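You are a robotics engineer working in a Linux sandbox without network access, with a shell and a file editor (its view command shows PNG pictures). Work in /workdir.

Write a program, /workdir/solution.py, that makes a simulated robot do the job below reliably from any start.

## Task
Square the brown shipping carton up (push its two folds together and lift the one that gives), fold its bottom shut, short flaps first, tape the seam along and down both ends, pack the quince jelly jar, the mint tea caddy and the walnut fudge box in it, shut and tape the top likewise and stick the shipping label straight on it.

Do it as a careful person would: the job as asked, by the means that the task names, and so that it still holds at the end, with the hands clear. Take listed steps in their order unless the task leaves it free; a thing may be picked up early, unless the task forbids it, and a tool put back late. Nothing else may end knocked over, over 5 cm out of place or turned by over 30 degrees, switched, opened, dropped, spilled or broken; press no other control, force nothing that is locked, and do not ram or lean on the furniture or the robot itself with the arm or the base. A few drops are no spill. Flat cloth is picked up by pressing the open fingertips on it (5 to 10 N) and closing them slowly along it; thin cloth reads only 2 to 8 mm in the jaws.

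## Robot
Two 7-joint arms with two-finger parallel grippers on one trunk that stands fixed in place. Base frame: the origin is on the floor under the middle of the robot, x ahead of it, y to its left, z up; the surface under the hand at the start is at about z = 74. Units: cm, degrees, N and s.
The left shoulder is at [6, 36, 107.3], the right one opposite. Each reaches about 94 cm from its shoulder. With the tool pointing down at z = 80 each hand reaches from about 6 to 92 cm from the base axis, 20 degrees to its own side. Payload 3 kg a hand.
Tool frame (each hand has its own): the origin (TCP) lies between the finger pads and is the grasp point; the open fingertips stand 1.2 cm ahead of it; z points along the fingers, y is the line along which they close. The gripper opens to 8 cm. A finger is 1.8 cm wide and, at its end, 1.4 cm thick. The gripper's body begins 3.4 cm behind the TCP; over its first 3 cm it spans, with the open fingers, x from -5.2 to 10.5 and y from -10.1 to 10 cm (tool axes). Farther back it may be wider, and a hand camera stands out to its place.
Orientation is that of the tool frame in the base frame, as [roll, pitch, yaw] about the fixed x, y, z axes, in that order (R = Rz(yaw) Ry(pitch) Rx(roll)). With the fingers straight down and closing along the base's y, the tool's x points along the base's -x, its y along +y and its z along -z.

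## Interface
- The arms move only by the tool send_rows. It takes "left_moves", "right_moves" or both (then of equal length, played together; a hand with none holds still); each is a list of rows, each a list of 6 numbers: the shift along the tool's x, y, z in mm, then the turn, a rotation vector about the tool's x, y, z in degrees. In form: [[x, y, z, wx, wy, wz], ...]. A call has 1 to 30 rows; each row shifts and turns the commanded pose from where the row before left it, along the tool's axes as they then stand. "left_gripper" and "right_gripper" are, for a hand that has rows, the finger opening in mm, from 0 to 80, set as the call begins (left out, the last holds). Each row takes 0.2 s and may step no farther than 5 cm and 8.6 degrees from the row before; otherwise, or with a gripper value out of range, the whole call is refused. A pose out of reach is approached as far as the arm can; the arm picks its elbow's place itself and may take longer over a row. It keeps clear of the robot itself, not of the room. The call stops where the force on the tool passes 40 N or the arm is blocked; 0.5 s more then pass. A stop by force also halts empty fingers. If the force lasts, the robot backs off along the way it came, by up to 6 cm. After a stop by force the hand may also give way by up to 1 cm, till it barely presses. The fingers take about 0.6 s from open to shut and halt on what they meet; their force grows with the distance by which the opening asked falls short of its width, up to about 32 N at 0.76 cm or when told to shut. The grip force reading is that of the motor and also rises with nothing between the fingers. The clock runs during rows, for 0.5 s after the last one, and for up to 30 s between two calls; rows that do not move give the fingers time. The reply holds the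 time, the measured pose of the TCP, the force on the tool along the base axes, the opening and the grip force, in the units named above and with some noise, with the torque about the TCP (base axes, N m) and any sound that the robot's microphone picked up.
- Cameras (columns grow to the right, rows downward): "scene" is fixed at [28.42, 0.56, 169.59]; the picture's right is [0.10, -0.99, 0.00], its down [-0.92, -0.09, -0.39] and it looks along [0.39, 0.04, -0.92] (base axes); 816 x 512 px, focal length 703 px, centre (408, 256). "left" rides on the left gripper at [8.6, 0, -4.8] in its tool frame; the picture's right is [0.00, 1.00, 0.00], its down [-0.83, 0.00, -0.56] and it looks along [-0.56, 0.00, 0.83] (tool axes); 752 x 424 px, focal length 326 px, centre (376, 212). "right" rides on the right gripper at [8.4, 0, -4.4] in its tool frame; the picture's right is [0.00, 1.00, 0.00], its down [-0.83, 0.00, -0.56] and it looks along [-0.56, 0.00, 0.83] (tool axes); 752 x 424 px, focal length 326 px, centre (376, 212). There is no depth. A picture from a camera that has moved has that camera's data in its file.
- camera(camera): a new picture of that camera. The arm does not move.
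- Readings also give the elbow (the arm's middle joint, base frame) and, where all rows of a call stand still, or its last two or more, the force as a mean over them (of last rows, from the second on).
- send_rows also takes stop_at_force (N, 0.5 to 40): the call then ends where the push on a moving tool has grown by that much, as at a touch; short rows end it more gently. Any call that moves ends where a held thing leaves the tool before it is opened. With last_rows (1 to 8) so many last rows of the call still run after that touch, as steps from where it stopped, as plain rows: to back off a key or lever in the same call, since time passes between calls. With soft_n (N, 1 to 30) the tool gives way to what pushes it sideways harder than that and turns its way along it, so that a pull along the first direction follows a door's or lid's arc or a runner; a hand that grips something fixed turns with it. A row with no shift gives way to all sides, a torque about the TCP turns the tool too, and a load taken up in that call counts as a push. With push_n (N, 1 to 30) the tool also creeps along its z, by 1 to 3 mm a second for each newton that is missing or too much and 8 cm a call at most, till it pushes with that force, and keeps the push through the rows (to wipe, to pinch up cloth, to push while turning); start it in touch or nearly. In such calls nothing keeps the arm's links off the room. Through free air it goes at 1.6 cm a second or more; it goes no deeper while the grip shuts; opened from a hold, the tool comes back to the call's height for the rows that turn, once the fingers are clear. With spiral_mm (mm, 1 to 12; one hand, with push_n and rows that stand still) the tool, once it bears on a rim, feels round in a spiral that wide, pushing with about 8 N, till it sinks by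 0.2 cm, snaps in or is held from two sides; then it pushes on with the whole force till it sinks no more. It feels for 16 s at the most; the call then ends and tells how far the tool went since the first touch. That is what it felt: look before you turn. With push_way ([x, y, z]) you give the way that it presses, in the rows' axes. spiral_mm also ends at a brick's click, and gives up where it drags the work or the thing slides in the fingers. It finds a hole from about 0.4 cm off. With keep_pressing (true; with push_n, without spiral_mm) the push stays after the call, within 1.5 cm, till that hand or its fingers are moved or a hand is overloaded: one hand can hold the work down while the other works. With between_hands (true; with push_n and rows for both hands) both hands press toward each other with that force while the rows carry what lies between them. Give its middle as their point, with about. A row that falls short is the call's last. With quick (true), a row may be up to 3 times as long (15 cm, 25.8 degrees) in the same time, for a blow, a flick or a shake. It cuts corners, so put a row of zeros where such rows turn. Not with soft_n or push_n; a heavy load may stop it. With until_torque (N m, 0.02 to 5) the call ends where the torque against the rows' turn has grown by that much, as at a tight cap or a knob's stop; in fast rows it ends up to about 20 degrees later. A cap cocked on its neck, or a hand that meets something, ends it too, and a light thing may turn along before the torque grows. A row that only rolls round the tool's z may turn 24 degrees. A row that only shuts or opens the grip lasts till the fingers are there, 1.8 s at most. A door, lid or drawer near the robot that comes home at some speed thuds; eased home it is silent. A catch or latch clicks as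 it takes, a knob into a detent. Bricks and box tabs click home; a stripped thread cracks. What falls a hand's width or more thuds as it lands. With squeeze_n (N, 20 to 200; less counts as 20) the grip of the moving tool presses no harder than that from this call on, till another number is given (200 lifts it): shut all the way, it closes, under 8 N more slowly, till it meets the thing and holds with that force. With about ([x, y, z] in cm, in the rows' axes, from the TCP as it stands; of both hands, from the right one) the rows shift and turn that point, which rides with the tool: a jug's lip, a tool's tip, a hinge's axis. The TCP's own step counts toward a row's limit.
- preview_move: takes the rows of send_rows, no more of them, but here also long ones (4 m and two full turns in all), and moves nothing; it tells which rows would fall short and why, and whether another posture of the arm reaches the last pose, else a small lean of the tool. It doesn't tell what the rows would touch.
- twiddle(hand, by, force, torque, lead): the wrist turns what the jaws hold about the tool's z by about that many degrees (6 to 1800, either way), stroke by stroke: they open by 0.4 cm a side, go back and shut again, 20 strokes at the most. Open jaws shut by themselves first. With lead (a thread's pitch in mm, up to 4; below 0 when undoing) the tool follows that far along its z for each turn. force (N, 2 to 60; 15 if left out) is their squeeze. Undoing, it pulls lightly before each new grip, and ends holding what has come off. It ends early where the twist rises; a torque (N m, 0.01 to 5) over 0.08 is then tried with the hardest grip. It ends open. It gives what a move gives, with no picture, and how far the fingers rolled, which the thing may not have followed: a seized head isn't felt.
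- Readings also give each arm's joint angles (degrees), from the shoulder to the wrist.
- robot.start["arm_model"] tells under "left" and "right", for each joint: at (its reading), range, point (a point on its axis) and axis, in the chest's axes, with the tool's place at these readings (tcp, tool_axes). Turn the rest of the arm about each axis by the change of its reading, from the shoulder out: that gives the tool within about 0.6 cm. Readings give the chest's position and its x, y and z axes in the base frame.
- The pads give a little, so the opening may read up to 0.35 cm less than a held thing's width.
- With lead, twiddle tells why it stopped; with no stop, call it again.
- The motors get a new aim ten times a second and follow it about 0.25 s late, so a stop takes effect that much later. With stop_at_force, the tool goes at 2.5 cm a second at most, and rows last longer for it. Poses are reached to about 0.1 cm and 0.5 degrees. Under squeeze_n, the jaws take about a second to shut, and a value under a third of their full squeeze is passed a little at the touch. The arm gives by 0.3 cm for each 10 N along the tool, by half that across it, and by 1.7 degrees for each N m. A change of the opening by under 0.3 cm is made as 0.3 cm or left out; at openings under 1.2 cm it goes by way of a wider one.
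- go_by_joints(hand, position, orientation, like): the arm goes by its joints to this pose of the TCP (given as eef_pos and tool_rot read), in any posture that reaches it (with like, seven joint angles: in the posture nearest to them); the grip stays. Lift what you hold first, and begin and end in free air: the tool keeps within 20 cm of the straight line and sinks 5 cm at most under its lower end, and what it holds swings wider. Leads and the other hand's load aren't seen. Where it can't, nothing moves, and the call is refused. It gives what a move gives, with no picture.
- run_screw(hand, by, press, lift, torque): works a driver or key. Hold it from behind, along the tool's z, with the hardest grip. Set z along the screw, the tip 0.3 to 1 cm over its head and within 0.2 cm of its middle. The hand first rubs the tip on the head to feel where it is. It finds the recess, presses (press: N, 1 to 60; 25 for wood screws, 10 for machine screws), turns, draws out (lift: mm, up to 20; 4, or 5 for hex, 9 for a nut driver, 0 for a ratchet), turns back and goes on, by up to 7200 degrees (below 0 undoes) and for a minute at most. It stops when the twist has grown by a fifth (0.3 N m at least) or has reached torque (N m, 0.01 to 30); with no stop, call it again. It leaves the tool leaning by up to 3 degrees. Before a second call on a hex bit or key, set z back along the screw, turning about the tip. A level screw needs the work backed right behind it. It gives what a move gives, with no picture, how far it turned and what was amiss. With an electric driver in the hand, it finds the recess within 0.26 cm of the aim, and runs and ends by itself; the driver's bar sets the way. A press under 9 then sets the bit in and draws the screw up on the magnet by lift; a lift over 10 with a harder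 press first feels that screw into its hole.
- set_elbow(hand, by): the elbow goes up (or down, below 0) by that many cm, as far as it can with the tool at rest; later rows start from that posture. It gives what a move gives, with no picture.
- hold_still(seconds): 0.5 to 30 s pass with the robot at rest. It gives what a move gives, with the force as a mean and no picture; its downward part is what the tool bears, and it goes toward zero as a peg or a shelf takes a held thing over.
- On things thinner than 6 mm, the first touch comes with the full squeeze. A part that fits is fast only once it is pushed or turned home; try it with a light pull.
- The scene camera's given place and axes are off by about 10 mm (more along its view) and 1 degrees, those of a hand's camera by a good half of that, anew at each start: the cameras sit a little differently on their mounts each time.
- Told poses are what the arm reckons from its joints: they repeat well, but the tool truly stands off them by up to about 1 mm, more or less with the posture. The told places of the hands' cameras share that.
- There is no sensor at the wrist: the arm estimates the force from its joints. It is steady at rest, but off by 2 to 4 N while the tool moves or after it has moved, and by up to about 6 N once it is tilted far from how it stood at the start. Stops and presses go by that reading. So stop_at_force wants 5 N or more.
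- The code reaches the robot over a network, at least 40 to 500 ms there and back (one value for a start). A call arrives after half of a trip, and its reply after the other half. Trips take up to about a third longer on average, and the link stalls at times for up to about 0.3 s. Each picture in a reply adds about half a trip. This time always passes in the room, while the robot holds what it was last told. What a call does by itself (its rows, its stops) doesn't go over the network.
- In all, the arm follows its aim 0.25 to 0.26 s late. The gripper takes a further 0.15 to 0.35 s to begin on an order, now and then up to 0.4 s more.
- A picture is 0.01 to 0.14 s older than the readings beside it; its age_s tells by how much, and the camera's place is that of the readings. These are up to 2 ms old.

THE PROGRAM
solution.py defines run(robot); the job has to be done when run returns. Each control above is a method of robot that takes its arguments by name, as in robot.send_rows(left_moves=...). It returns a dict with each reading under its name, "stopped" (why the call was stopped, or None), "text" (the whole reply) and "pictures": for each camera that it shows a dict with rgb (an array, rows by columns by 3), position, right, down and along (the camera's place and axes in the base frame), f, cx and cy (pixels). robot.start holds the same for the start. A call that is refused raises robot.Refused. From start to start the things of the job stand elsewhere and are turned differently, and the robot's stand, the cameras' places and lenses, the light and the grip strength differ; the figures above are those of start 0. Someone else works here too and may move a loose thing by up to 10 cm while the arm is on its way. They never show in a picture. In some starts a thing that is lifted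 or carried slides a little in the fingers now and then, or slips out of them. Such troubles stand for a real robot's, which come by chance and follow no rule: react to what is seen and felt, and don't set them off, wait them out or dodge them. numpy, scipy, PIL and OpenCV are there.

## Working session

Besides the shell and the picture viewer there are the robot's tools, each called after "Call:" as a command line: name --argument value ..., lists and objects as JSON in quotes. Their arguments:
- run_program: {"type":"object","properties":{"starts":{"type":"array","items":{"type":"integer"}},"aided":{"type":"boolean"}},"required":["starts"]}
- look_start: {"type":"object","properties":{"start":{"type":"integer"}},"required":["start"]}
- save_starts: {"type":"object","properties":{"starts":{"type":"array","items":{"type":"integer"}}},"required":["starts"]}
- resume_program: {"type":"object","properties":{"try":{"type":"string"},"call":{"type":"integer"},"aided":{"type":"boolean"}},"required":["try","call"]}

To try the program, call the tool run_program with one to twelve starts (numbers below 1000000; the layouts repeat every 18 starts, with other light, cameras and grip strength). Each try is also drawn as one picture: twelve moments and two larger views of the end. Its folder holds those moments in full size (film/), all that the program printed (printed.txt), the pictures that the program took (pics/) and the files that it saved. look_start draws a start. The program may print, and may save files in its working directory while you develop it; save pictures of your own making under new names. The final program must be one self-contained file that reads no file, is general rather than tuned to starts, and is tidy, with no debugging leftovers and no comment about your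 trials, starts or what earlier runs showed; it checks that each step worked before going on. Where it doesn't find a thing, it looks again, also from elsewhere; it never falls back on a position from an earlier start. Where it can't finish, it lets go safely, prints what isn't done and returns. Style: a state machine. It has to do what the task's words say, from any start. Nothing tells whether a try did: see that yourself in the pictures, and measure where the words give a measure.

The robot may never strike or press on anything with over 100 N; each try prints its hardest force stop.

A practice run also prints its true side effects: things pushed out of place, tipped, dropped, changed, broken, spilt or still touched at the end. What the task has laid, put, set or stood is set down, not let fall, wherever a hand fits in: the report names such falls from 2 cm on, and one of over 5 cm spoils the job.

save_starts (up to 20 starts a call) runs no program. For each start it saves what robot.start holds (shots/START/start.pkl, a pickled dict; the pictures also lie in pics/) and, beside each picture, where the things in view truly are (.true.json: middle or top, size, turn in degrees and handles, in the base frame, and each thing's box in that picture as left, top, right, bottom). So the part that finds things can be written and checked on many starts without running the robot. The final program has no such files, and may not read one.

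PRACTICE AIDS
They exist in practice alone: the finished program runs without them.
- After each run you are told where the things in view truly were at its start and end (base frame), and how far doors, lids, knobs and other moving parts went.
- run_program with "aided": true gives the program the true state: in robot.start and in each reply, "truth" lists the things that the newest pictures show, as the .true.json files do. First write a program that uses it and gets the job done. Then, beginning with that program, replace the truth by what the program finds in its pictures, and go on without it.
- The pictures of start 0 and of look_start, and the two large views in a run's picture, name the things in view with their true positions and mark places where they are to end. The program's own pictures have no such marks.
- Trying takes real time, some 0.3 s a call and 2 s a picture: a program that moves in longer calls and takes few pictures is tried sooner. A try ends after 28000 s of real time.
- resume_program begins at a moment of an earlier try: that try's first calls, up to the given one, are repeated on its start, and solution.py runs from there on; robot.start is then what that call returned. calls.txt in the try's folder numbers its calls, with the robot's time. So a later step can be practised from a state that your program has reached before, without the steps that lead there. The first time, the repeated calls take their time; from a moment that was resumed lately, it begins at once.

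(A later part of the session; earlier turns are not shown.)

Call:
run_program --starts '[152,153,154,155,156,157,158,159,160,161,162,163]' --aided false

```text
start 152: the program ran to its end; ended at 1397 s after 532 calls; force stops 0; side effects: none; picture: runs/132_start152/film.png
truly, at the start (base frame, cm): brown shipping carton middle [64.2, 6.5, 74.2], turned -90.0 degrees; quince jelly jar middle [70.9, 27.8, 78.7], turned 96.0 degrees; brown shipping carton inside top [59.7, 6.5, 81.8], turned -90.0 degrees; mint tea caddy middle [61.4, 26.8, 78.9], turned 96.0 degrees; walnut fudge box middle [52.0, 25.8, 77.2], turned 96.0 degrees; shipping label middle [72.3, -28.4, 82.7], turned -90.0 degrees; brown shipping carton back wall middle [64.2, -8.5, 75.1], turned to 178.0 degrees (shut 90.0, open 0.0); brown shipping carton back bottom flap middle [55.3, -8.5, 75.1], turned to 0.0 degrees (shut 90.0, open 0.0); brown shipping carton back top flap middle [73.1, -8.5, 75.1], turned to 0.0 degrees (shut 90.0, open 0.0); label feeder middle [74.9, -28.4, 78.9], turned -90.0 degrees; brown shipping carton front bottom flap middle [55.3, 6.5, 74.2], turned to 0.0 degrees (shut 90.0, open 0.0); gift board middle [61.4, 26.8, 74.6], turned 96.0 degrees; brown shipping carton left wall middle [64.2, 10.0, 74.8], turned to 2.0 degrees (shut 90.0, open 0.0); brown shipping carton left bottom flap middle [55.7, 10.0, 74.8], turned to 0.0 degrees (shut 90.0, open 0.0); brown shipping carton front top flap middle [73.1, 6.5, 74.2], turned to 0.0 degrees (shut 90.0, open 0.0); mailing board middle [65.3, -35.5, 74.6], turned -90.0 degrees
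truly, at the end (base frame, cm): brown shipping carton middle [60.0, -8.3, 79.2], turned 180.0 degrees; shipping label middle [58.6, -4.4, 84.5], turned -91.0 degrees; red tape gun middle [63.3, -41.0, 78.1], turned 0.0 degrees; gift board middle [61.4, 26.8, 74.6], turned 96.0 degrees; mailing board middle [65.4, -35.5, 74.6], turned -90.0 degrees; label feeder middle [75.1, -28.4, 78.9], turned -90.0 degrees; brown shipping carton front top flap middle [60.0, -4.5, 84.3], turned to 90.3 degrees (shut 90.0, open 0.0); brown shipping carton back top flap middle [59.6, 3.2, 84.3], turned to 90.3 degrees (shut 90.0, open 0.0); brown shipping carton back wall middle [59.7, 7.0, 79.2], turned to 91.5 degrees (shut 90.0, open 0.0); brown shipping carton right top flap middle [52.4, -0.5, 83.9], turned to 90.0 degrees (shut 90.0, open 0.0)
truly, parts that move: brown shipping carton back wall turns from 90 (shut) to 0 (open) degrees: 178 at the start, 45 to 178 on the way, 91.5 at the end; brown shipping carton back bottom flap turns from 90 (shut) to 0 (open) degrees: 0 at the start, -1.5 to 90.5 on the way, 90 at the end; brown shipping carton back top flap turns from 90 (shut) to 0 (open) degrees: 0 at the start, -119.8 to 90.3 on the way, 90.3 at the end; brown shipping carton front bottom flap turns from 90 (shut) to 0 (open) degrees: 0 at the start, -2.1 to 90.4 on the way, 90 at the end; brown shipping carton left wall turns from 90 (shut) to 0 (open) degrees: 2 at the start, 2 to 135 on the way, 88.5 at the end; brown shipping carton left bottom flap turns from 90 (shut) to 0 (open) degrees: 0 at the start, -0.9 to 147.3 on the way, 89.7 at the end; brown shipping carton front top flap turns from 90 (shut) to 0 (open) degrees: 0 at the start, -120.8 to 90.3 on the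 way, 90.3 at the end; brown shipping carton right bottom flap turns from 90 (shut) to 0 (open) degrees: -0 at the start, -0 to 155.5 on the way, 89.7 at the end
The carton is packed, taped and labelled.

start 153: the program ran to its end; ended at 1095 s after 413 calls; force stops 0; side effects: none; picture: runs/132_start153/film.png
truly, at the start (base frame, cm): brown shipping carton middle [64.2, 11.5, 74.2], turned -90.0 degrees; quince jelly jar middle [54.0, 34.7, 78.7], turned -98.0 degrees; brown shipping carton inside top [59.7, 11.5, 81.8], turned -90.0 degrees; mint tea caddy middle [63.5, 33.4, 78.9], turned -98.0 degrees; walnut fudge box middle [72.9, 32.2, 77.2], turned -98.0 degrees; shipping label middle [72.7, -24.4, 82.7], turned -89.0 degrees; laundry lamp switch middle [64.0, 66.6, 110.1], turned to 12.0 degrees (shut -12.0, open 12.0); brown shipping carton back bottom flap middle [55.3, -3.5, 75.1], turned to 0.0 degrees (shut 90.0, open 0.0); brown shipping carton back wall middle [64.2, -3.5, 75.1], turned to 178.0 degrees (shut 90.0, open 0.0); label feeder middle [75.3, -24.3, 78.9], turned -89.0 degrees; gift board middle [63.5, 33.4, 74.6], turned -98.0 degrees; brown shipping carton back top flap middle [73.1, -3.5, 75.1], turned to 0.0 degrees (shut 90.0, open 0.0); mailing board middle [65.9, -31.7, 74.6], turned -89.0 degrees; red tape gun middle [64.5, -36.9, 78.1], turned 1.0 degrees; brown shipping carton front bottom flap middle [55.3, 11.5, 74.2], turned to 0.0 degrees (shut 90.0, open 0.0); brown shipping carton left bottom flap middle [55.7, 15.0, 74.8], turned to 0.0 degrees (shut 90.0, open 0.0)
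truly, at the end (base frame, cm): brown shipping carton middle [60.0, -3.4, 79.2], turned 179.0 degrees; shipping label middle [58.7, 0.5, 84.5], turned -91.0 degrees; laundry lamp switch middle [64.0, 66.6, 110.1], turned to 12.0 degrees (shut -12.0, open 12.0); red tape gun middle [63.8, -37.1, 78.1], turned 1.0 degrees; brown shipping carton back top flap middle [59.8, 8.2, 84.3], turned to 90.3 degrees (shut 90.0, open 0.0); gift board middle [63.5, 33.4, 74.6], turned -98.0 degrees; mailing board middle [66.0, -31.7, 74.6], turned -89.0 degrees; brown shipping carton back wall middle [59.9, 12.0, 79.2], turned to 91.4 degrees (shut 90.0, open 0.0); brown shipping carton right top flap middle [52.6, 4.5, 83.9], turned to 90.0 degrees (shut 90.0, open 0.0); label feeder middle [75.5, -24.3, 78.9], turned -89.0 degrees; brown shipping carton left top flap middle [67.3, 4.2, 83.9], turned to 90.0 degrees (shut 90.0, open 0.0)
truly, parts that move: laundry lamp switch turns from -12 (shut) to 12 (open) degrees: 12 at the start, 12 to 12 on the way, 12 at the end; brown shipping carton back bottom flap turns from 90 (shut) to 0 (open) degrees: 0 at the start, -1.4 to 90.4 on the way, 90 at the end; brown shipping carton back wall turns from 90 (shut) to 0 (open) degrees: 178 at the start, 45 to 178 on the way, 91.4 at the end; brown shipping carton back top flap turns from 90 (shut) to 0 (open) degrees: 0 at the start, -121.2 to 90.3 on the way, 90.3 at the end; brown shipping carton front bottom flap turns from 90 (shut) to 0 (open) degrees: 0 at the start, -2 to 90.4 on the way, 90 at the end; brown shipping carton left bottom flap turns from 90 (shut) to 0 (open) degrees: 0 at the start, -1.6 to 151.2 on the way, 89.7 at the end; brown shipping carton left wall turns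 from 90 (shut) to 0 (open) degrees: 2 at the start, 2 to 135 on the way, 88.6 at the end; brown shipping carton right bottom flap turns from 90 (shut) to 0 (open) degrees: -0 at the start, -0 to 153.6 on the way, 89.8 at the end
The carton is packed, taped and labelled.

start 154: the program ran to its end; ended at 1079 s after 390 calls; force stops 0; side effects: none; picture: runs/132_start154/film.png
truly, at the start (base frame, cm): brown shipping carton middle [64.2, 6.5, 74.2], turned -90.0 degrees; quince jelly jar middle [54.0, 27.1, 78.7], turned -93.0 degrees; brown shipping carton inside top [59.7, 6.5, 81.8], turned -90.0 degrees; mint tea caddy middle [63.4, 26.6, 78.9], turned -93.0 degrees; walnut fudge box middle [72.9, 26.0, 77.2], turned -93.0 degrees; shipping label middle [70.5, -28.2, 82.7], turned -91.0 degrees; gift board middle [63.4, 26.6, 74.6], turned -93.0 degrees; brown shipping carton left bottom flap middle [55.7, 10.0, 74.8], turned to 0.0 degrees (shut 90.0, open 0.0); label feeder middle [73.1, -28.2, 78.9], turned -91.0 degrees; brown shipping carton back wall middle [64.2, -8.5, 75.1], turned to 178.0 degrees (shut 90.0, open 0.0); brown shipping carton back top flap middle [73.1, -8.5, 75.1], turned to 0.0 degrees (shut 90.0, open 0.0); brown shipping carton front bottom flap middle [55.3, 6.5, 74.2], turned to 0.0 degrees (shut 90.0, open 0.0); brown shipping carton left wall middle [64.2, 10.0, 74.8], turned to 2.0 degrees (shut 90.0, open 0.0); brown shipping carton back bottom flap middle [55.3, -8.5, 75.1], turned to 0.0 degrees (shut 90.0, open 0.0); red tape gun middle [61.8, -40.4, 78.1], turned -1.0 degrees; mailing board middle [63.4, -35.2, 74.6], turned -91.0 degrees
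truly, at the end (base frame, cm): brown shipping carton middle [60.1, -8.3, 79.2], turned 180.0 degrees; shipping label middle [58.8, -4.2, 84.5], turned -91.0 degrees; red tape gun middle [60.9, -40.6, 78.1], turned -1.0 degrees; mailing board middle [63.6, -35.2, 74.6], turned -91.0 degrees; gift board middle [63.5, 26.6, 74.6], turned -93.0 degrees; label feeder middle [73.4, -28.2, 78.9], turned -91.0 degrees; brown shipping carton front top flap middle [60.1, -4.4, 84.3], turned to 90.3 degrees (shut 90.0, open 0.0); brown shipping carton back top flap middle [59.8, 3.3, 84.3], turned to 90.3 degrees (shut 90.0, open 0.0); brown shipping carton back wall middle [59.8, 7.1, 79.2], turned to 91.5 degrees (shut 90.0, open 0.0); brown shipping carton right top flap middle [52.6, -0.4, 83.9], turned to 90.0 degrees (shut 90.0, open 0.0)
truly, parts that move: brown shipping carton left bottom flap turns from 90 (shut) to 0 (open) degrees: 0 at the start, -0.9 to 150.8 on the way, 89.7 at the end; brown shipping carton back wall turns from 90 (shut) to 0 (open) degrees: 178 at the start, 45 to 178 on the way, 91.5 at the end; brown shipping carton back top flap turns from 90 (shut) to 0 (open) degrees: 0 at the start, -120.3 to 90.3 on the way, 90.3 at the end; brown shipping carton front bottom flap turns from 90 (shut) to 0 (open) degrees: 0 at the start, -2.1 to 90.4 on the way, 90 at the end; brown shipping carton left wall turns from 90 (shut) to 0 (open) degrees: 2 at the start, 2 to 135 on the way, 88.5 at the end; brown shipping carton back bottom flap turns from 90 (shut) to 0 (open) degrees: 0 at the start, -1.5 to 90.4 on the way, 90 at the end; brown shipping carton right bottom flap turns from 90 (shut) to 0 (open) degrees: -0 at the start, -0 to 150.2 on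 the way, 89.7 at the end; brown shipping carton right wall turns from 90 (shut) to 0 (open) degrees: 2 at the start, 2 to 135 on the way, 88.5 at the end
The carton is packed, taped and labelled.

start 155: the program ran to its end; ended at 1053 s after 387 calls; force stops 0; side effects: none; picture: runs/132_start155/film.png
truly, at the start (base frame, cm): brown shipping carton middle [69.2, 1.5, 74.2], turned -90.0 degrees; quince jelly jar middle [59.3, 26.9, 78.7], turned -101.0 degrees; brown shipping carton inside top [64.7, 1.5, 81.8], turned -90.0 degrees; mint tea caddy middle [68.6, 25.1, 78.9], turned -101.0 degrees; walnut fudge box middle [77.9, 23.3, 77.2], turned -101.0 degrees; shipping label middle [77.7, -32.0, 82.7], turned -84.0 degrees; brown shipping carton back bottom flap middle [60.3, -13.5, 75.1], turned to 0.0 degrees (shut 90.0, open 0.0); gift board middle [68.6, 25.1, 74.6], turned -101.0 degrees; brown shipping carton back wall middle [69.2, -13.5, 75.1], turned to 178.0 degrees (shut 90.0, open 0.0); brown shipping carton left bottom flap middle [60.7, 5.0, 74.8], turned to 0.0 degrees (shut 90.0, open 0.0); brown shipping carton left wall middle [69.2, 5.0, 74.8], turned to 2.0 degrees (shut 90.0, open 0.0); brown shipping carton front bottom flap middle [60.3, 1.5, 74.2], turned to 0.0 degrees (shut 90.0, open 0.0); label feeder middle [80.2, -31.7, 78.9], turned -84.0 degrees; brown shipping carton back top flap middle [78.1, -13.5, 75.1], turned to 0.0 degrees (shut 90.0, open 0.0); mailing board middle [71.4, -39.8, 74.6], turned -84.0 degrees; red tape gun middle [70.4, -45.1, 78.1], turned 6.0 degrees
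truly, at the end (base frame, cm): brown shipping carton middle [63.2, -13.3, 79.2], turned 173.0 degrees; shipping label middle [62.0, -9.2, 84.5], turned -96.0 degrees; brown shipping carton front top flap middle [63.6, -9.5, 84.3], turned to 90.3 degrees (shut 90.0, open 0.0); brown shipping carton right top flap middle [56.6, -4.7, 83.9], turned to 90.0 degrees (shut 90.0, open 0.0); red tape gun middle [69.9, -45.6, 78.1], turned 7.0 degrees; gift board middle [68.6, 25.1, 74.6], turned -101.0 degrees; mailing board middle [71.6, -39.8, 74.6], turned -85.0 degrees; brown shipping carton left top flap middle [71.2, -6.5, 83.9], turned to 90.0 degrees (shut 90.0, open 0.0); label feeder middle [80.4, -31.7, 78.9], turned -85.0 degrees; brown shipping carton back top flap middle [64.2, -1.8, 84.3], turned to 90.3 degrees (shut 90.0, open 0.0); brown shipping carton right wall middle [52.8, -4.3, 79.2], turned to 88.6 degrees (shut 90.0, open 0.0)
truly, parts that move: brown shipping carton back bottom flap turns from 90 (shut) to 0 (open) degrees: 0 at the start, -1.3 to 90.4 on the way, 90 at the end; brown shipping carton back wall turns from 90 (shut) to 0 (open) degrees: 178 at the start, 45 to 178 on the way, 91.4 at the end; brown shipping carton left bottom flap turns from 90 (shut) to 0 (open) degrees: 0 at the start, -1.1 to 149.3 on the way, 89.7 at the end; brown shipping carton left wall turns from 90 (shut) to 0 (open) degrees: 2 at the start, 2 to 135 on the way, 88.6 at the end; brown shipping carton front bottom flap turns from 90 (shut) to 0 (open) degrees: 0 at the start, -2 to 90.3 on the way, 90 at the end; brown shipping carton back top flap turns from 90 (shut) to 0 (open) degrees: 0 at the start, -119.8 to 90.3 on the way, 90.3 at the end; breaker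 panel door turns from 0 (shut) to 100 (open) degrees: 0 at the start, 0 to 0 on the way, 0 at the end; brown shipping carton right bottom flap turns from 90 (shut) to 0 (open) degrees: -0 at the start, -0 to 154.7 on the way, 89.7 at the end
The carton is packed, taped and labelled.

start 156: the program ran to its end; ended at 1237 s after 428 calls; force stops 0; side effects: none; picture: runs/132_start156/film.png
truly, at the start (base frame, cm): brown shipping carton middle [64.2, 1.5, 74.2], turned -90.0 degrees; quince jelly jar middle [54.6, 23.6, 78.7], turned -88.0 degrees; brown shipping carton inside top [59.7, 1.5, 81.8], turned -90.0 degrees; mint tea caddy middle [64.1, 23.9, 78.9], turned -88.0 degrees; walnut fudge box middle [73.6, 24.3, 77.2], turned -88.0 degrees; shipping label middle [72.0, -34.3, 82.7], turned -94.0 degrees; brown shipping carton back bottom flap middle [55.3, -13.5, 75.1], turned to 0.0 degrees (shut 90.0, open 0.0); gift board middle [64.1, 24.0, 74.6], turned -88.0 degrees; brown shipping carton back wall middle [64.2, -13.5, 75.1], turned to 178.0 degrees (shut 90.0, open 0.0); brown shipping carton front bottom flap middle [55.3, 1.5, 74.2], turned to 0.0 degrees (shut 90.0, open 0.0); brown shipping carton back top flap middle [73.1, -13.5, 75.1], turned to 0.0 degrees (shut 90.0, open 0.0); brown shipping carton left bottom flap middle [55.7, 5.0, 74.8], turned to 0.0 degrees (shut 90.0, open 0.0); brown shipping carton left wall middle [64.2, 5.0, 74.8], turned to 2.0 degrees (shut 90.0, open 0.0); brown shipping carton left top flap middle [72.7, 5.0, 74.8], turned to 0.0 degrees (shut 90.0, open 0.0); brown shipping carton front top flap middle [73.1, 1.5, 74.2], turned to 0.0 degrees (shut 90.0, open 0.0); label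 feeder middle [74.6, -34.5, 78.9], turned -94.0 degrees
truly, at the end (base frame, cm): brown shipping carton middle [59.9, -13.4, 79.2], turned 180.0 degrees; shipping label middle [58.2, -9.6, 84.5], turned -90.0 degrees; brown shipping carton front top flap middle [59.9, -9.6, 84.3], turned to 90.3 degrees (shut 90.0, open 0.0); red tape gun middle [62.1, -45.9, 78.1], turned -4.0 degrees; brown shipping carton right top flap middle [52.4, -5.6, 83.9], turned to 90.0 degrees (shut 90.0, open 0.0); mailing board middle [64.6, -40.9, 74.6], turned -95.0 degrees; label feeder middle [74.7, -34.5, 78.9], turned -95.0 degrees; gift board middle [64.1, 23.9, 74.6], turned -88.0 degrees; brown shipping carton left top flap middle [67.1, -5.8, 83.9], turned to 90.6 degrees (shut 90.0, open 0.0); brown shipping carton back top flap middle [59.6, -1.8, 84.3], turned to 90.3 degrees (shut 90.0, open 0.0); brown shipping carton right wall middle [48.6, -5.6, 79.2], turned to 88.5 degrees (shut 90.0, open 0.0)
truly, parts that move: brown shipping carton back bottom flap turns from 90 (shut) to 0 (open) degrees: 0 at the start, -1.5 to 90.4 on the way, 90 at the end; brown shipping carton back wall turns from 90 (shut) to 0 (open) degrees: 178 at the start, 45 to 178 on the way, 91.5 at the end; brown shipping carton front bottom flap turns from 90 (shut) to 0 (open) degrees: 0 at the start, -2.1 to 90.4 on the way, 90 at the end; brown shipping carton back top flap turns from 90 (shut) to 0 (open) degrees: 0 at the start, -120.7 to 90.3 on the way, 90.3 at the end; brown shipping carton left bottom flap turns from 90 (shut) to 0 (open) degrees: 0 at the start, -1.5 to 152.8 on the way, 89.7 at the end; brown shipping carton left wall turns from 90 (shut) to 0 (open) degrees: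 2 at the start, 2 to 135 on the way, 88.5 at the end; brown shipping carton left top flap turns from 90 (shut) to 0 (open) degrees: 0 at the start, -1.5 to 149.8 on the way, 90.6 at the end; brown shipping carton front top flap turns from 90 (shut) to 0 (open) degrees: 0 at the start, -120.7 to 90.3 on the way, 90.3 at the end
The carton is packed, taped and labelled.

start 157: the program ran to its end; ended at 1231 s after 442 calls; force stops 0; side effects: none; picture: runs/132_start157/film.png
truly, at the start (base frame, cm): brown shipping carton middle [69.2, 1.5, 74.2], turned -90.0 degrees; quince jelly jar middle [77.0, 20.5, 78.7], turned 76.0 degrees; brown shipping carton inside top [64.7, 1.5, 81.8], turned -90.0 degrees; mint tea caddy middle [67.8, 22.7, 78.9], turned 77.0 degrees; walnut fudge box middle [58.6, 24.9, 77.2], turned 76.0 degrees; shipping label middle [78.7, -33.5, 82.7], turned -87.0 degrees; brown shipping carton back bottom flap middle [60.3, -13.5, 75.1], turned to 0.0 degrees (shut 90.0, open 0.0); brown shipping carton right bottom flap middle [60.7, -17.0, 74.4], turned to -0.0 degrees (shut 90.0, open 0.0); brown shipping carton back wall middle [69.2, -13.5, 75.1], turned to 178.0 degrees (shut 90.0, open 0.0); brown shipping carton right wall middle [69.2, -17.0, 74.4], turned to 2.0 degrees (shut 90.0, open 0.0); laundry lamp switch middle [69.0, 56.6, 110.1], turned to 12.0 degrees (shut -12.0, open 12.0); brown shipping carton front bottom flap middle [60.3, 1.5, 74.2], turned to 0.0 degrees (shut 90.0, open 0.0); brown shipping carton left bottom flap middle [60.7, 5.0, 74.8], turned to 0.0 degrees (shut 90.0, open 0.0); brown shipping carton back top flap middle [78.1, -13.5, 75.1], turned to 0.0 degrees (shut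 90.0, open 0.0); brown shipping carton right top flap middle [77.7, -17.0, 74.4], turned to -0.0 degrees (shut 90.0, open 0.0); brown shipping carton left wall middle [69.2, 5.0, 74.8], turned to 2.0 degrees (shut 90.0, open 0.0)
truly, at the end (base frame, cm): brown shipping carton middle [63.5, -13.4, 79.2], turned 173.0 degrees; shipping label middle [62.5, -9.2, 84.5], turned -97.0 degrees; laundry lamp switch middle [69.0, 56.6, 110.1], turned to 12.0 degrees (shut -12.0, open 12.0); brown shipping carton front top flap middle [63.9, -9.6, 84.3], turned to 90.3 degrees (shut 90.0, open 0.0); brown shipping carton right top flap middle [56.9, -4.8, 83.9], turned to 90.0 degrees (shut 90.0, open 0.0); red tape gun middle [69.5, -47.0, 78.1], turned 3.0 degrees; gift board middle [67.8, 22.7, 74.6], turned 76.0 degrees; mailing board middle [72.2, -41.0, 74.6], turned -87.0 degrees; brown shipping carton left top flap middle [71.5, -6.7, 83.9], turned to 90.0 degrees (shut 90.0, open 0.0); brown shipping carton back top flap middle [64.5, -1.9, 84.3], turned to 90.3 degrees (shut 90.0, open 0.0); brown shipping carton right wall middle [53.1, -4.4, 79.2], turned to 88.6 degrees (shut 90.0, open 0.0)
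truly, parts that move: brown shipping carton back bottom flap turns from 90 (shut) to 0 (open) degrees: 0 at the start, -1.4 to 90.4 on the way, 90 at the end; brown shipping carton right bottom flap turns from 90 (shut) to 0 (open) degrees: -0 at the start, -0 to 150.7 on the way, 89.7 at the end; brown shipping carton back wall turns from 90 (shut) to 0 (open) degrees: 178 at the start, 45 to 178 on the way, 91.4 at the end; brown shipping carton right wall turns from 90 (shut) to 0 (open) degrees: 2 at the start, 2 to 135 on the way, 88.6 at the end; laundry lamp switch turns from -12 (shut) to 12 (open) degrees: 12 at the start, 12 to 12 on the way, 12 at the end; brown shipping carton front bottom flap turns from 90 (shut) to 0 (open) degrees: 0 at the start, -2 to 90.3 on the way, 90 at the end; brown shipping carton left bottom flap turns from 90 (shut) to 0 (open) degrees: 0 at the start, -1.4 to 149.8 on the way, 89.7 at the end; brown shipping carton back top flap turns from 90 (shut) to 0 (open) degrees: 0 at the start, -119.6 to 90.3 on the way, 90.3 at the end
The carton is packed, taped and labelled.

start 158: the program ran to its end; ended at 1122 s after 399 calls; force stops 0; side effects: none; picture: runs/132_start158/film.png
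truly, at the start (base frame, cm): brown shipping carton middle [69.2, -3.5, 74.2], turned -90.0 degrees; quince jelly jar middle [59.7, 19.7, 78.7], turned -90.0 degrees; brown shipping carton inside top [64.7, -3.5, 81.8], turned -90.0 degrees; mint tea caddy middle [69.2, 19.7, 78.9], turned -90.0 degrees; walnut fudge box middle [78.7, 19.8, 77.2], turned -90.0 degrees; shipping label middle [77.9, -37.9, 82.7], turned -94.0 degrees; brown shipping carton back bottom flap middle [60.3, -18.5, 75.1], turned to 0.0 degrees (shut 90.0, open 0.0); brown shipping carton back wall middle [69.2, -18.5, 75.1], turned to 178.0 degrees (shut 90.0, open 0.0); brown shipping carton front bottom flap middle [60.3, -3.5, 74.2], turned to 0.0 degrees (shut 90.0, open 0.0); brown shipping carton left bottom flap middle [60.7, 0.0, 74.8], turned to 0.0 degrees (shut 90.0, open 0.0); gift board middle [69.2, 19.7, 74.6], turned -90.0 degrees; brown shipping carton left wall middle [69.2, 0.0, 74.8], turned to 2.0 degrees (shut 90.0, open 0.0); brown shipping carton back top flap middle [78.1, -18.5, 75.1], turned to 0.0 degrees (shut 90.0, open 0.0); brown shipping carton front top flap middle [78.1, -3.5, 74.2], turned to 0.0 degrees (shut 90.0, open 0.0); brown shipping carton left top flap middle [77.7, 0.0, 74.8], turned to 0.0 degrees (shut 90.0, open 0.0); label feeder middle [80.5, -38.1, 78.9], turned -94.0 degrees
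truly, at the end (base frame, cm): brown shipping carton middle [63.2, -18.3, 79.2], turned 174.0 degrees; shipping label middle [62.1, -14.3, 84.5], turned -96.0 degrees; brown shipping carton front top flap middle [63.6, -14.5, 84.3], turned to 90.3 degrees (shut 90.0, open 0.0); brown shipping carton right top flap middle [56.5, -9.8, 83.9], turned to 90.0 degrees (shut 90.0, open 0.0); brown shipping carton back top flap middle [64.0, -6.7, 84.3], turned to 90.3 degrees (shut 90.0, open 0.0); brown shipping carton left top flap middle [71.1, -11.4, 83.9], turned to 90.0 degrees (shut 90.0, open 0.0); brown shipping carton right wall middle [52.7, -9.5, 79.2], turned to 88.6 degrees (shut 90.0, open 0.0); red tape gun middle [67.9, -49.6, 78.1], turned -3.0 degrees; mailing board middle [70.6, -44.6, 74.6], turned -94.0 degrees; gift board middle [69.2, 19.7, 74.6], turned -90.0 degrees; label feeder middle [80.7, -38.1, 78.9], turned -94.0 degrees
truly, parts that move: brown shipping carton back bottom flap turns from 90 (shut) to 0 (open) degrees: 0 at the start, -1.4 to 90.3 on the way, 90 at the end; brown shipping carton back wall turns from 90 (shut) to 0 (open) degrees: 178 at the start, 45 to 178 on the way, 91.4 at the end; brown shipping carton front bottom flap turns from 90 (shut) to 0 (open) degrees: 0 at the start, -2.1 to 90.3 on the way, 90 at the end; brown shipping carton left bottom flap turns from 90 (shut) to 0 (open) degrees: 0 at the start, -1.5 to 147.2 on the way, 89.7 at the end; brown shipping carton left wall turns from 90 (shut) to 0 (open) degrees: 2 at the start, 2 to 135 on the way, 88.6 at the end; brown shipping carton back top flap turns from 90 (shut) to 0 (open) degrees: 0 at the start, -120 to 90.3 on the way, 90.3 at the end;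 brown shipping carton front top flap turns from 90 (shut) to 0 (open) degrees: 0 at the start, -118.8 to 90.3 on the way, 90.3 at the end; brown shipping carton left top flap turns from 90 (shut) to 0 (open) degrees: 0 at the start, -0.2 to 146.5 on the way, 90 at the end
The carton is packed, taped and labelled.

start 159: the program ran to its end; ended at 1067 s after 392 calls; force stops 0; side effects: none; picture: runs/132_start159/film.png
truly, at the start (base frame, cm): brown shipping carton middle [74.2, 1.5, 74.2], turned -90.0 degrees; quince jelly jar middle [61.5, 26.1, 78.7], turned -104.0 degrees; brown shipping carton inside top [69.7, 1.5, 81.8], turned -90.0 degrees; mint tea caddy middle [70.7, 23.8, 78.9], turned -104.0 degrees; walnut fudge box middle [79.9, 21.5, 77.2], turned -104.0 degrees; shipping label middle [83.8, -33.9, 82.7], turned -95.0 degrees; brown shipping carton back bottom flap middle [65.3, -13.5, 75.1], turned to 0.0 degrees (shut 90.0, open 0.0); gift board middle [70.7, 23.8, 74.6], turned -104.0 degrees; brown shipping carton back wall middle [74.2, -13.5, 75.1], turned to 178.0 degrees (shut 90.0, open 0.0); brown shipping carton front bottom flap middle [65.3, 1.5, 74.2], turned to 0.0 degrees (shut 90.0, open 0.0); brown shipping carton left bottom flap middle [65.7, 5.0, 74.8], turned to 0.0 degrees (shut 90.0, open 0.0); brown shipping carton back top flap middle [83.1, -13.5, 75.1], turned to 0.0 degrees (shut 90.0, open 0.0); brown shipping carton left wall middle [74.2, 5.0, 74.8], turned to 2.0 degrees (shut 90.0, open 0.0); mailing board middle [76.2, -40.4, 74.6], turned -95.0 degrees
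truly, at the end (base frame, cm): brown shipping carton middle [66.5, -13.0, 79.2], turned 161.0 degrees; shipping label middle [66.2, -8.6, 84.5], turned -110.0 degrees; brown shipping carton front top flap middle [67.7, -9.4, 84.3], turned to 90.3 degrees (shut 90.0, open 0.0); brown shipping carton right top flap middle [61.9, -3.2, 83.9], turned to 90.0 degrees (shut 90.0, open 0.0); gift board middle [70.7, 23.8, 74.6], turned -104.0 degrees; red tape gun middle [73.1, -46.2, 78.1], turned -5.0 degrees
truly, parts that move: brown shipping carton back bottom flap turns from 90 (shut) to 0 (open) degrees: 0 at the start, -1.5 to 90.4 on the way, 90 at the end; brown shipping carton back wall turns from 90 (shut) to 0 (open) degrees: 178 at the start, 45 to 178 on the way, 91.3 at the end; brown shipping carton front bottom flap turns from 90 (shut) to 0 (open) degrees: 0 at the start, -1.9 to 90.3 on the way, 90 at the end; brown shipping carton left bottom flap turns from 90 (shut) to 0 (open) degrees: 0 at the start, -1.2 to 150 on the way, 89.7 at the end; brown shipping carton back top flap turns from 90 (shut) to 0 (open) degrees: 0 at the start, -119.9 to 90.3 on the way, 90.3 at the end; brown shipping carton left wall turns from 90 (shut) to 0 (open) degrees: 2 at the start, 2 to 135 on the way, 88.7 at the end; brown shipping carton right bottom flap turns from 90 (shut) to 0 (open) degrees: -0 at the start, -0 to 156.4 on the way, 89.8 at the end; brown shipping carton right wall turns from 90 (shut) to 0 (open) degrees: 2 at the start, 2 to 135 on the way, 88.7 at the end
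The carton is packed, taped and labelled.

start 160: the program ran to its end; ended at 1235 s after 437 calls; force stops 0; side effects: none; picture: runs/132_start160/film.png
truly, at the start (base frame, cm): brown shipping carton middle [74.2, 6.5, 74.2], turned -90.0 degrees; quince jelly jar middle [64.3, 33.1, 78.7], turned -107.0 degrees; brown shipping carton inside top [69.7, 6.5, 81.8], turned -90.0 degrees; mint tea caddy middle [73.4, 30.2, 78.9], turned -107.0 degrees; walnut fudge box middle [82.4, 27.3, 77.2], turned -107.0 degrees; shipping label middle [84.0, -28.6, 82.7], turned -91.0 degrees; brown shipping carton back bottom flap middle [65.3, -8.5, 75.1], turned to 0.0 degrees (shut 90.0, open 0.0); brown shipping carton back wall middle [74.2, -8.5, 75.1], turned to 178.0 degrees (shut 90.0, open 0.0); gift board middle [73.4, 30.2, 74.6], turned -107.0 degrees; brown shipping carton front bottom flap middle [65.3, 6.5, 74.2], turned to 0.0 degrees (shut 90.0, open 0.0); brown shipping carton back top flap middle [83.1, -8.5, 75.1], turned to 0.0 degrees (shut 90.0, open 0.0); label feeder middle [86.6, -28.7, 78.9], turned -91.0 degrees; mailing board middle [76.9, -35.7, 74.6], turned -91.0 degrees; brown shipping carton left bottom flap middle [65.7, 10.0, 74.8], turned to 0.0 degrees (shut 90.0, open 0.0); red tape gun middle [75.3, -40.9, 78.1], turned -1.0 degrees; brown shipping carton left wall middle [74.2, 10.0, 74.8], turned to 2.0 degrees (shut 90.0, open 0.0)
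truly, at the end (base frame, cm): brown shipping carton middle [66.3, -7.7, 79.2], turned 160.0 degrees; shipping label middle [66.4, -3.6, 84.5], turned -110.0 degrees; red tape gun middle [74.0, -41.7, 78.1], turned -3.0 degrees; gift board middle [73.4, 30.2, 74.6], turned -107.0 degrees; brown shipping carton front top flap middle [67.6, -4.2, 84.3], turned to 90.3 degrees (shut 90.0, open 0.0); brown shipping carton right top flap middle [61.9, 2.1, 83.9], turned to 90.0 degrees (shut 90.0, open 0.0)
truly, parts that move: brown shipping carton back bottom flap turns from 90 (shut) to 0 (open) degrees: 0 at the start, -1.3 to 90.4 on the way, 90 at the end; brown shipping carton back wall turns from 90 (shut) to 0 (open) degrees: 178 at the start, 45 to 178 on the way, 91.4 at the end; brown shipping carton front bottom flap turns from 90 (shut) to 0 (open) degrees: 0 at the start, -1.9 to 90.3 on the way, 90 at the end; brown shipping carton back top flap turns from 90 (shut) to 0 (open) degrees: 0 at the start, -120.4 to 90.3 on the way, 90.3 at the end; brown shipping carton left bottom flap turns from 90 (shut) to 0 (open) degrees: 0 at the start, -1.5 to 149.4 on the way, 89.7 at the end; brown shipping carton left wall turns from 90 (shut) to 0 (open) degrees: 2 at the start, 2 to 135 on the way, 88.6 at the end; brown shipping carton right bottom flap turns from 90 (shut) to 0 (open) degrees: -0 at the start, -0 to 154.2 on the way, 89.7 at the end; brown shipping carton right wall turns from 90 (shut) to 0 (open) degrees: 2 at the start, 2 to 135 on the way, 88.6 at the end
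The carton is packed, taped and labelled.

start 161: the program ran to its end; ended at 1084 s after 383 calls; force stops 0; side effects: none; picture: runs/132_start161/film.png
truly, at the start (base frame, cm): brown shipping carton middle [74.2, 16.5, 74.2], turned -90.0 degrees; quince jelly jar middle [80.4, 35.1, 78.7], turned 79.0 degrees; brown shipping carton inside top [69.7, 16.5, 81.8], turned -90.0 degrees; mint tea caddy middle [71.1, 37.0, 78.9], turned 79.0 degrees; walnut fudge box middle [61.8, 38.8, 77.2], turned 79.0 degrees; shipping label middle [81.3, -18.5, 82.7], turned -92.0 degrees; gift board middle [71.1, 37.0, 74.6], turned 79.0 degrees; brown shipping carton left bottom flap middle [65.7, 20.0, 74.8], turned to 0.0 degrees (shut 90.0, open 0.0); brown shipping carton front bottom flap middle [65.3, 16.5, 74.2], turned to 0.0 degrees (shut 90.0, open 0.0); brown shipping carton left wall middle [74.2, 20.0, 74.8], turned to 2.0 degrees (shut 90.0, open 0.0); brown shipping carton back bottom flap middle [65.3, 1.5, 75.1], turned to 0.0 degrees (shut 90.0, open 0.0); brown shipping carton right bottom flap middle [65.7, -2.0, 74.4], turned to -0.0 degrees (shut 90.0, open 0.0)
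truly, at the end (base frame, cm): brown shipping carton middle [66.4, 2.0, 79.2], turned 160.0 degrees; shipping label middle [66.7, 6.1, 84.5], turned -111.0 degrees; brown shipping carton right top flap middle [62.0, 11.9, 83.9], turned to 90.0 degrees (shut 90.0, open 0.0); brown shipping carton back top flap middle [70.1, 12.9, 84.3], turned to 90.3 degrees (shut 90.0, open 0.0); brown shipping carton right wall middle [58.4, 13.2, 79.2], turned to 88.5 degrees (shut 90.0, open 0.0); red tape gun middle [71.5, -31.0, 78.1], turned -3.0 degrees; brown shipping carton back wall middle [71.4, 16.5, 79.2], turned to 91.5 degrees (shut 90.0, open 0.0); gift board middle [71.1, 37.0, 74.6], turned 79.0 degrees; brown shipping carton front top flap middle [67.7, 5.6, 84.3], turned to 90.3 degrees (shut 90.0, open 0.0)
truly, parts that move: brown shipping carton left bottom flap turns from 90 (shut) to 0 (open) degrees: 0 at the start, -1.3 to 153.2 on the way, 89.8 at the end; brown shipping carton front bottom flap turns from 90 (shut) to 0 (open) degrees: 0 at the start, -2 to 90.4 on the way, 90 at the end; brown shipping carton left wall turns from 90 (shut) to 0 (open) degrees: 2 at the start, 2 to 135 on the way, 88.5 at the end; brown shipping carton back bottom flap turns from 90 (shut) to 0 (open) degrees: 0 at the start, -1.5 to 90.3 on the way, 90 at the end; brown shipping carton right bottom flap turns from 90 (shut) to 0 (open) degrees: -0 at the start, -0 to 149.7 on the way, 89.7 at the end; brown shipping carton back wall turns from 90 (shut) to 0 (open) degrees: 178 at the start, 45 to 178 on the way, 91.5 at the end; brown shipping carton left top flap turns from 90 (shut) to 0 (open) degrees: 0 at the start, -1.3 to 151.3 on the way, 91.6 at the end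; brown shipping carton front top flap turns from 90 (shut) to 0 (open) degrees: 0 at the start, -119.2 to 90.3 on the way, 90.3 at the end
The carton is packed, taped and labelled.

start 162: the program ran to its end; ended at 1145 s after 411 calls; force stops 0; side effects: none; picture: runs/132_start162/film.png
truly, at the start (base frame, cm): brown shipping carton middle [64.2, 11.5, 74.2], turned -90.0 degrees; quince jelly jar middle [81.8, 33.3, 78.7], turned 83.0 degrees; brown shipping carton inside top [59.7, 11.5, 81.8], turned -90.0 degrees; mint tea caddy middle [72.4, 34.5, 78.9], turned 83.0 degrees; walnut fudge box middle [62.9, 35.7, 77.2], turned 83.0 degrees; shipping label middle [70.7, -21.8, 82.7], turned -86.0 degrees; label feeder middle [73.3, -21.6, 78.9], turned -86.0 degrees; brown shipping carton back bottom flap middle [55.3, -3.5, 75.1], turned to 0.0 degrees (shut 90.0, open 0.0); brown shipping carton back wall middle [64.2, -3.5, 75.1], turned to 178.0 degrees (shut 90.0, open 0.0); red tape gun middle [63.2, -34.8, 78.1], turned 4.0 degrees; mailing board middle [64.3, -29.5, 74.6], turned -86.0 degrees; brown shipping carton back top flap middle [73.1, -3.5, 75.1], turned to 0.0 degrees (shut 90.0, open 0.0); brown shipping carton left bottom flap middle [55.7, 15.0, 74.8], turned to 0.0 degrees (shut 90.0, open 0.0); brown shipping carton front bottom flap middle [55.3, 11.5, 74.2], turned to 0.0 degrees (shut 90.0, open 0.0); brown shipping carton left wall middle [64.2, 15.0, 74.8], turned to 2.0 degrees (shut 90.0, open 0.0); gift board middle [72.4, 34.5, 74.6], turned 83.0 degrees
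truly, at the end (base frame, cm): brown shipping carton middle [59.9, -3.5, 79.2], turned 180.0 degrees; shipping label middle [58.2, 0.3, 84.5], turned -90.0 degrees; red tape gun middle [62.2, -34.9, 78.1], turned 5.0 degrees; brown shipping carton back top flap middle [59.5, 8.1, 84.3], turned to 90.3 degrees (shut 90.0, open 0.0); mailing board middle [64.4, -29.5, 74.6], turned -86.0 degrees; brown shipping carton back wall middle [59.5, 11.9, 79.2], turned to 91.4 degrees (shut 90.0, open 0.0); brown shipping carton right top flap middle [52.3, 4.3, 83.9], turned to 90.0 degrees (shut 90.0, open 0.0); label feeder middle [73.4, -21.6, 78.9], turned -86.0 degrees; gift board middle [72.4, 34.5, 74.6], turned 83.0 degrees; brown shipping carton left top flap middle [67.0, 4.1, 83.9], turned to 90.4 degrees (shut 90.0, open 0.0); brown shipping carton front top flap middle [59.9, 0.4, 84.3], turned to 90.3 degrees (shut 90.0, open 0.0)
truly, parts that move: brown shipping carton back bottom flap turns from 90 (shut) to 0 (open) degrees: 0 at the start, -1.5 to 90.4 on the way, 90 at the end; brown shipping carton back wall turns from 90 (shut) to 0 (open) degrees: 178 at the start, 45 to 178 on the way, 91.4 at the end; brown shipping carton back top flap turns from 90 (shut) to 0 (open) degrees: 0 at the start, -121.2 to 90.3 on the way, 90.3 at the end; brown shipping carton left bottom flap turns from 90 (shut) to 0 (open) degrees: 0 at the start, -1.2 to 151.6 on the way, 89.7 at the end; brown shipping carton front bottom flap turns from 90 (shut) to 0 (open) degrees: 0 at the start, -1.9 to 90.4 on the way, 90 at the end; brown shipping carton left wall turns from 90 (shut) to 0 (open) degrees: 2 at the start, 2 to 135 on the way, 88.6 at the end; brown shipping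 carton right bottom flap turns from 90 (shut) to 0 (open) degrees: -0 at the start, -0 to 152 on the way, 89.8 at the end; brown shipping carton right wall turns from 90 (shut) to 0 (open) degrees: 2 at the start, 2 to 135 on the way, 88.6 at the end
The carton is packed, taped and labelled.

start 163: the program ran to its end; ended at 1103 s after 398 calls; force stops 0; side effects: none; picture: runs/132_start163/film.png
truly, at the start (base frame, cm): brown shipping carton middle [69.2, 1.5, 74.2], turned -90.0 degrees; quince jelly jar middle [58.8, 23.1, 78.7], turned -93.0 degrees; brown shipping carton inside top [64.7, 1.5, 81.8], turned -90.0 degrees; mint tea caddy middle [68.3, 22.7, 78.9], turned -93.0 degrees; walnut fudge box middle [77.8, 22.2, 77.2], turned -93.0 degrees; shipping label middle [79.1, -33.8, 82.7], turned -95.0 degrees; brown shipping carton back bottom flap middle [60.3, -13.5, 75.1], turned to 0.0 degrees (shut 90.0, open 0.0); gift board middle [68.3, 22.7, 74.6], turned -93.0 degrees; brown shipping carton back wall middle [69.2, -13.5, 75.1], turned to 178.0 degrees (shut 90.0, open 0.0); brown shipping carton left bottom flap middle [60.7, 5.0, 74.8], turned to 0.0 degrees (shut 90.0, open 0.0); brown shipping carton left wall middle [69.2, 5.0, 74.8], turned to 2.0 degrees (shut 90.0, open 0.0); brown shipping carton front bottom flap middle [60.3, 1.5, 74.2], turned to 0.0 degrees (shut 90.0, open 0.0); brown shipping carton left top flap middle [77.7, 5.0, 74.8], turned to 0.0 degrees (shut 90.0, open 0.0); mailing board middle [71.5, -40.3, 74.6], turned -95.0 degrees; red tape gun middle [69.6, -45.3, 78.1], turned -5.0 degrees; brown shipping carton back top flap middle [78.1, -13.5, 75.1], turned to 0.0 degrees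 (shut 90.0, open 0.0)
truly, at the end (base frame, cm): brown shipping carton middle [62.9, -13.5, 79.2], turned 172.0 degrees; shipping label middle [61.7, -9.4, 84.5], turned -98.0 degrees; brown shipping carton front top flap middle [63.4, -9.7, 84.3], turned to 90.3 degrees (shut 90.0, open 0.0); brown shipping carton right top flap middle [56.5, -4.8, 83.9], turned to 90.0 degrees (shut 90.0, open 0.0); red tape gun middle [68.6, -45.9, 78.1], turned -6.0 degrees; gift board middle [68.3, 22.7, 74.6], turned -93.0 degrees; mailing board middle [71.7, -40.3, 74.6], turned -95.0 degrees; brown shipping carton left top flap middle [71.1, -6.9, 83.6], turned to 94.7 degrees (shut 90.0, open 0.0); brown shipping carton back top flap middle [64.1, -2.0, 84.3], turned to 90.3 degrees (shut 90.0, open 0.0); brown shipping carton right wall middle [52.7, -4.4, 79.2], turned to 88.7 degrees (shut 90.0, open 0.0)
truly, parts that move: brown shipping carton back bottom flap turns from 90 (shut) to 0 (open) degrees: 0 at the start, -1.4 to 90.4 on the way, 90 at the end; brown shipping carton back wall turns from 90 (shut) to 0 (open) degrees: 178 at the start, 45 to 178 on the way, 91.3 at the end; brown shipping carton left bottom flap turns from 90 (shut) to 0 (open) degrees: 0 at the start, -1.6 to 151.9 on the way, 89.7 at the end; brown shipping carton left wall turns from 90 (shut) to 0 (open) degrees: 2 at the start, 2 to 135 on the way, 88.7 at the end; brown shipping carton front bottom flap turns from 90 (shut) to 0 (open) degrees: 0 at the start, -2 to 90.4 on the way, 90 at the end; brown shipping carton left top flap turns from 90 (shut) to 0 (open) degrees: 0 at the start, 0 to 156.3 on the way, 94.7 at the end; brown shipping carton back top flap turns from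 90 (shut) to 0 (open) degrees: 0 at the start, -120.7 to 90.3 on the way, 90.3 at the end; brown shipping carton right bottom flap turns from 90 (shut) to 0 (open) degrees: -0 at the start, -0 to 152.8 on the way, 89.8 at the end
The carton is packed, taped and labelled.
```

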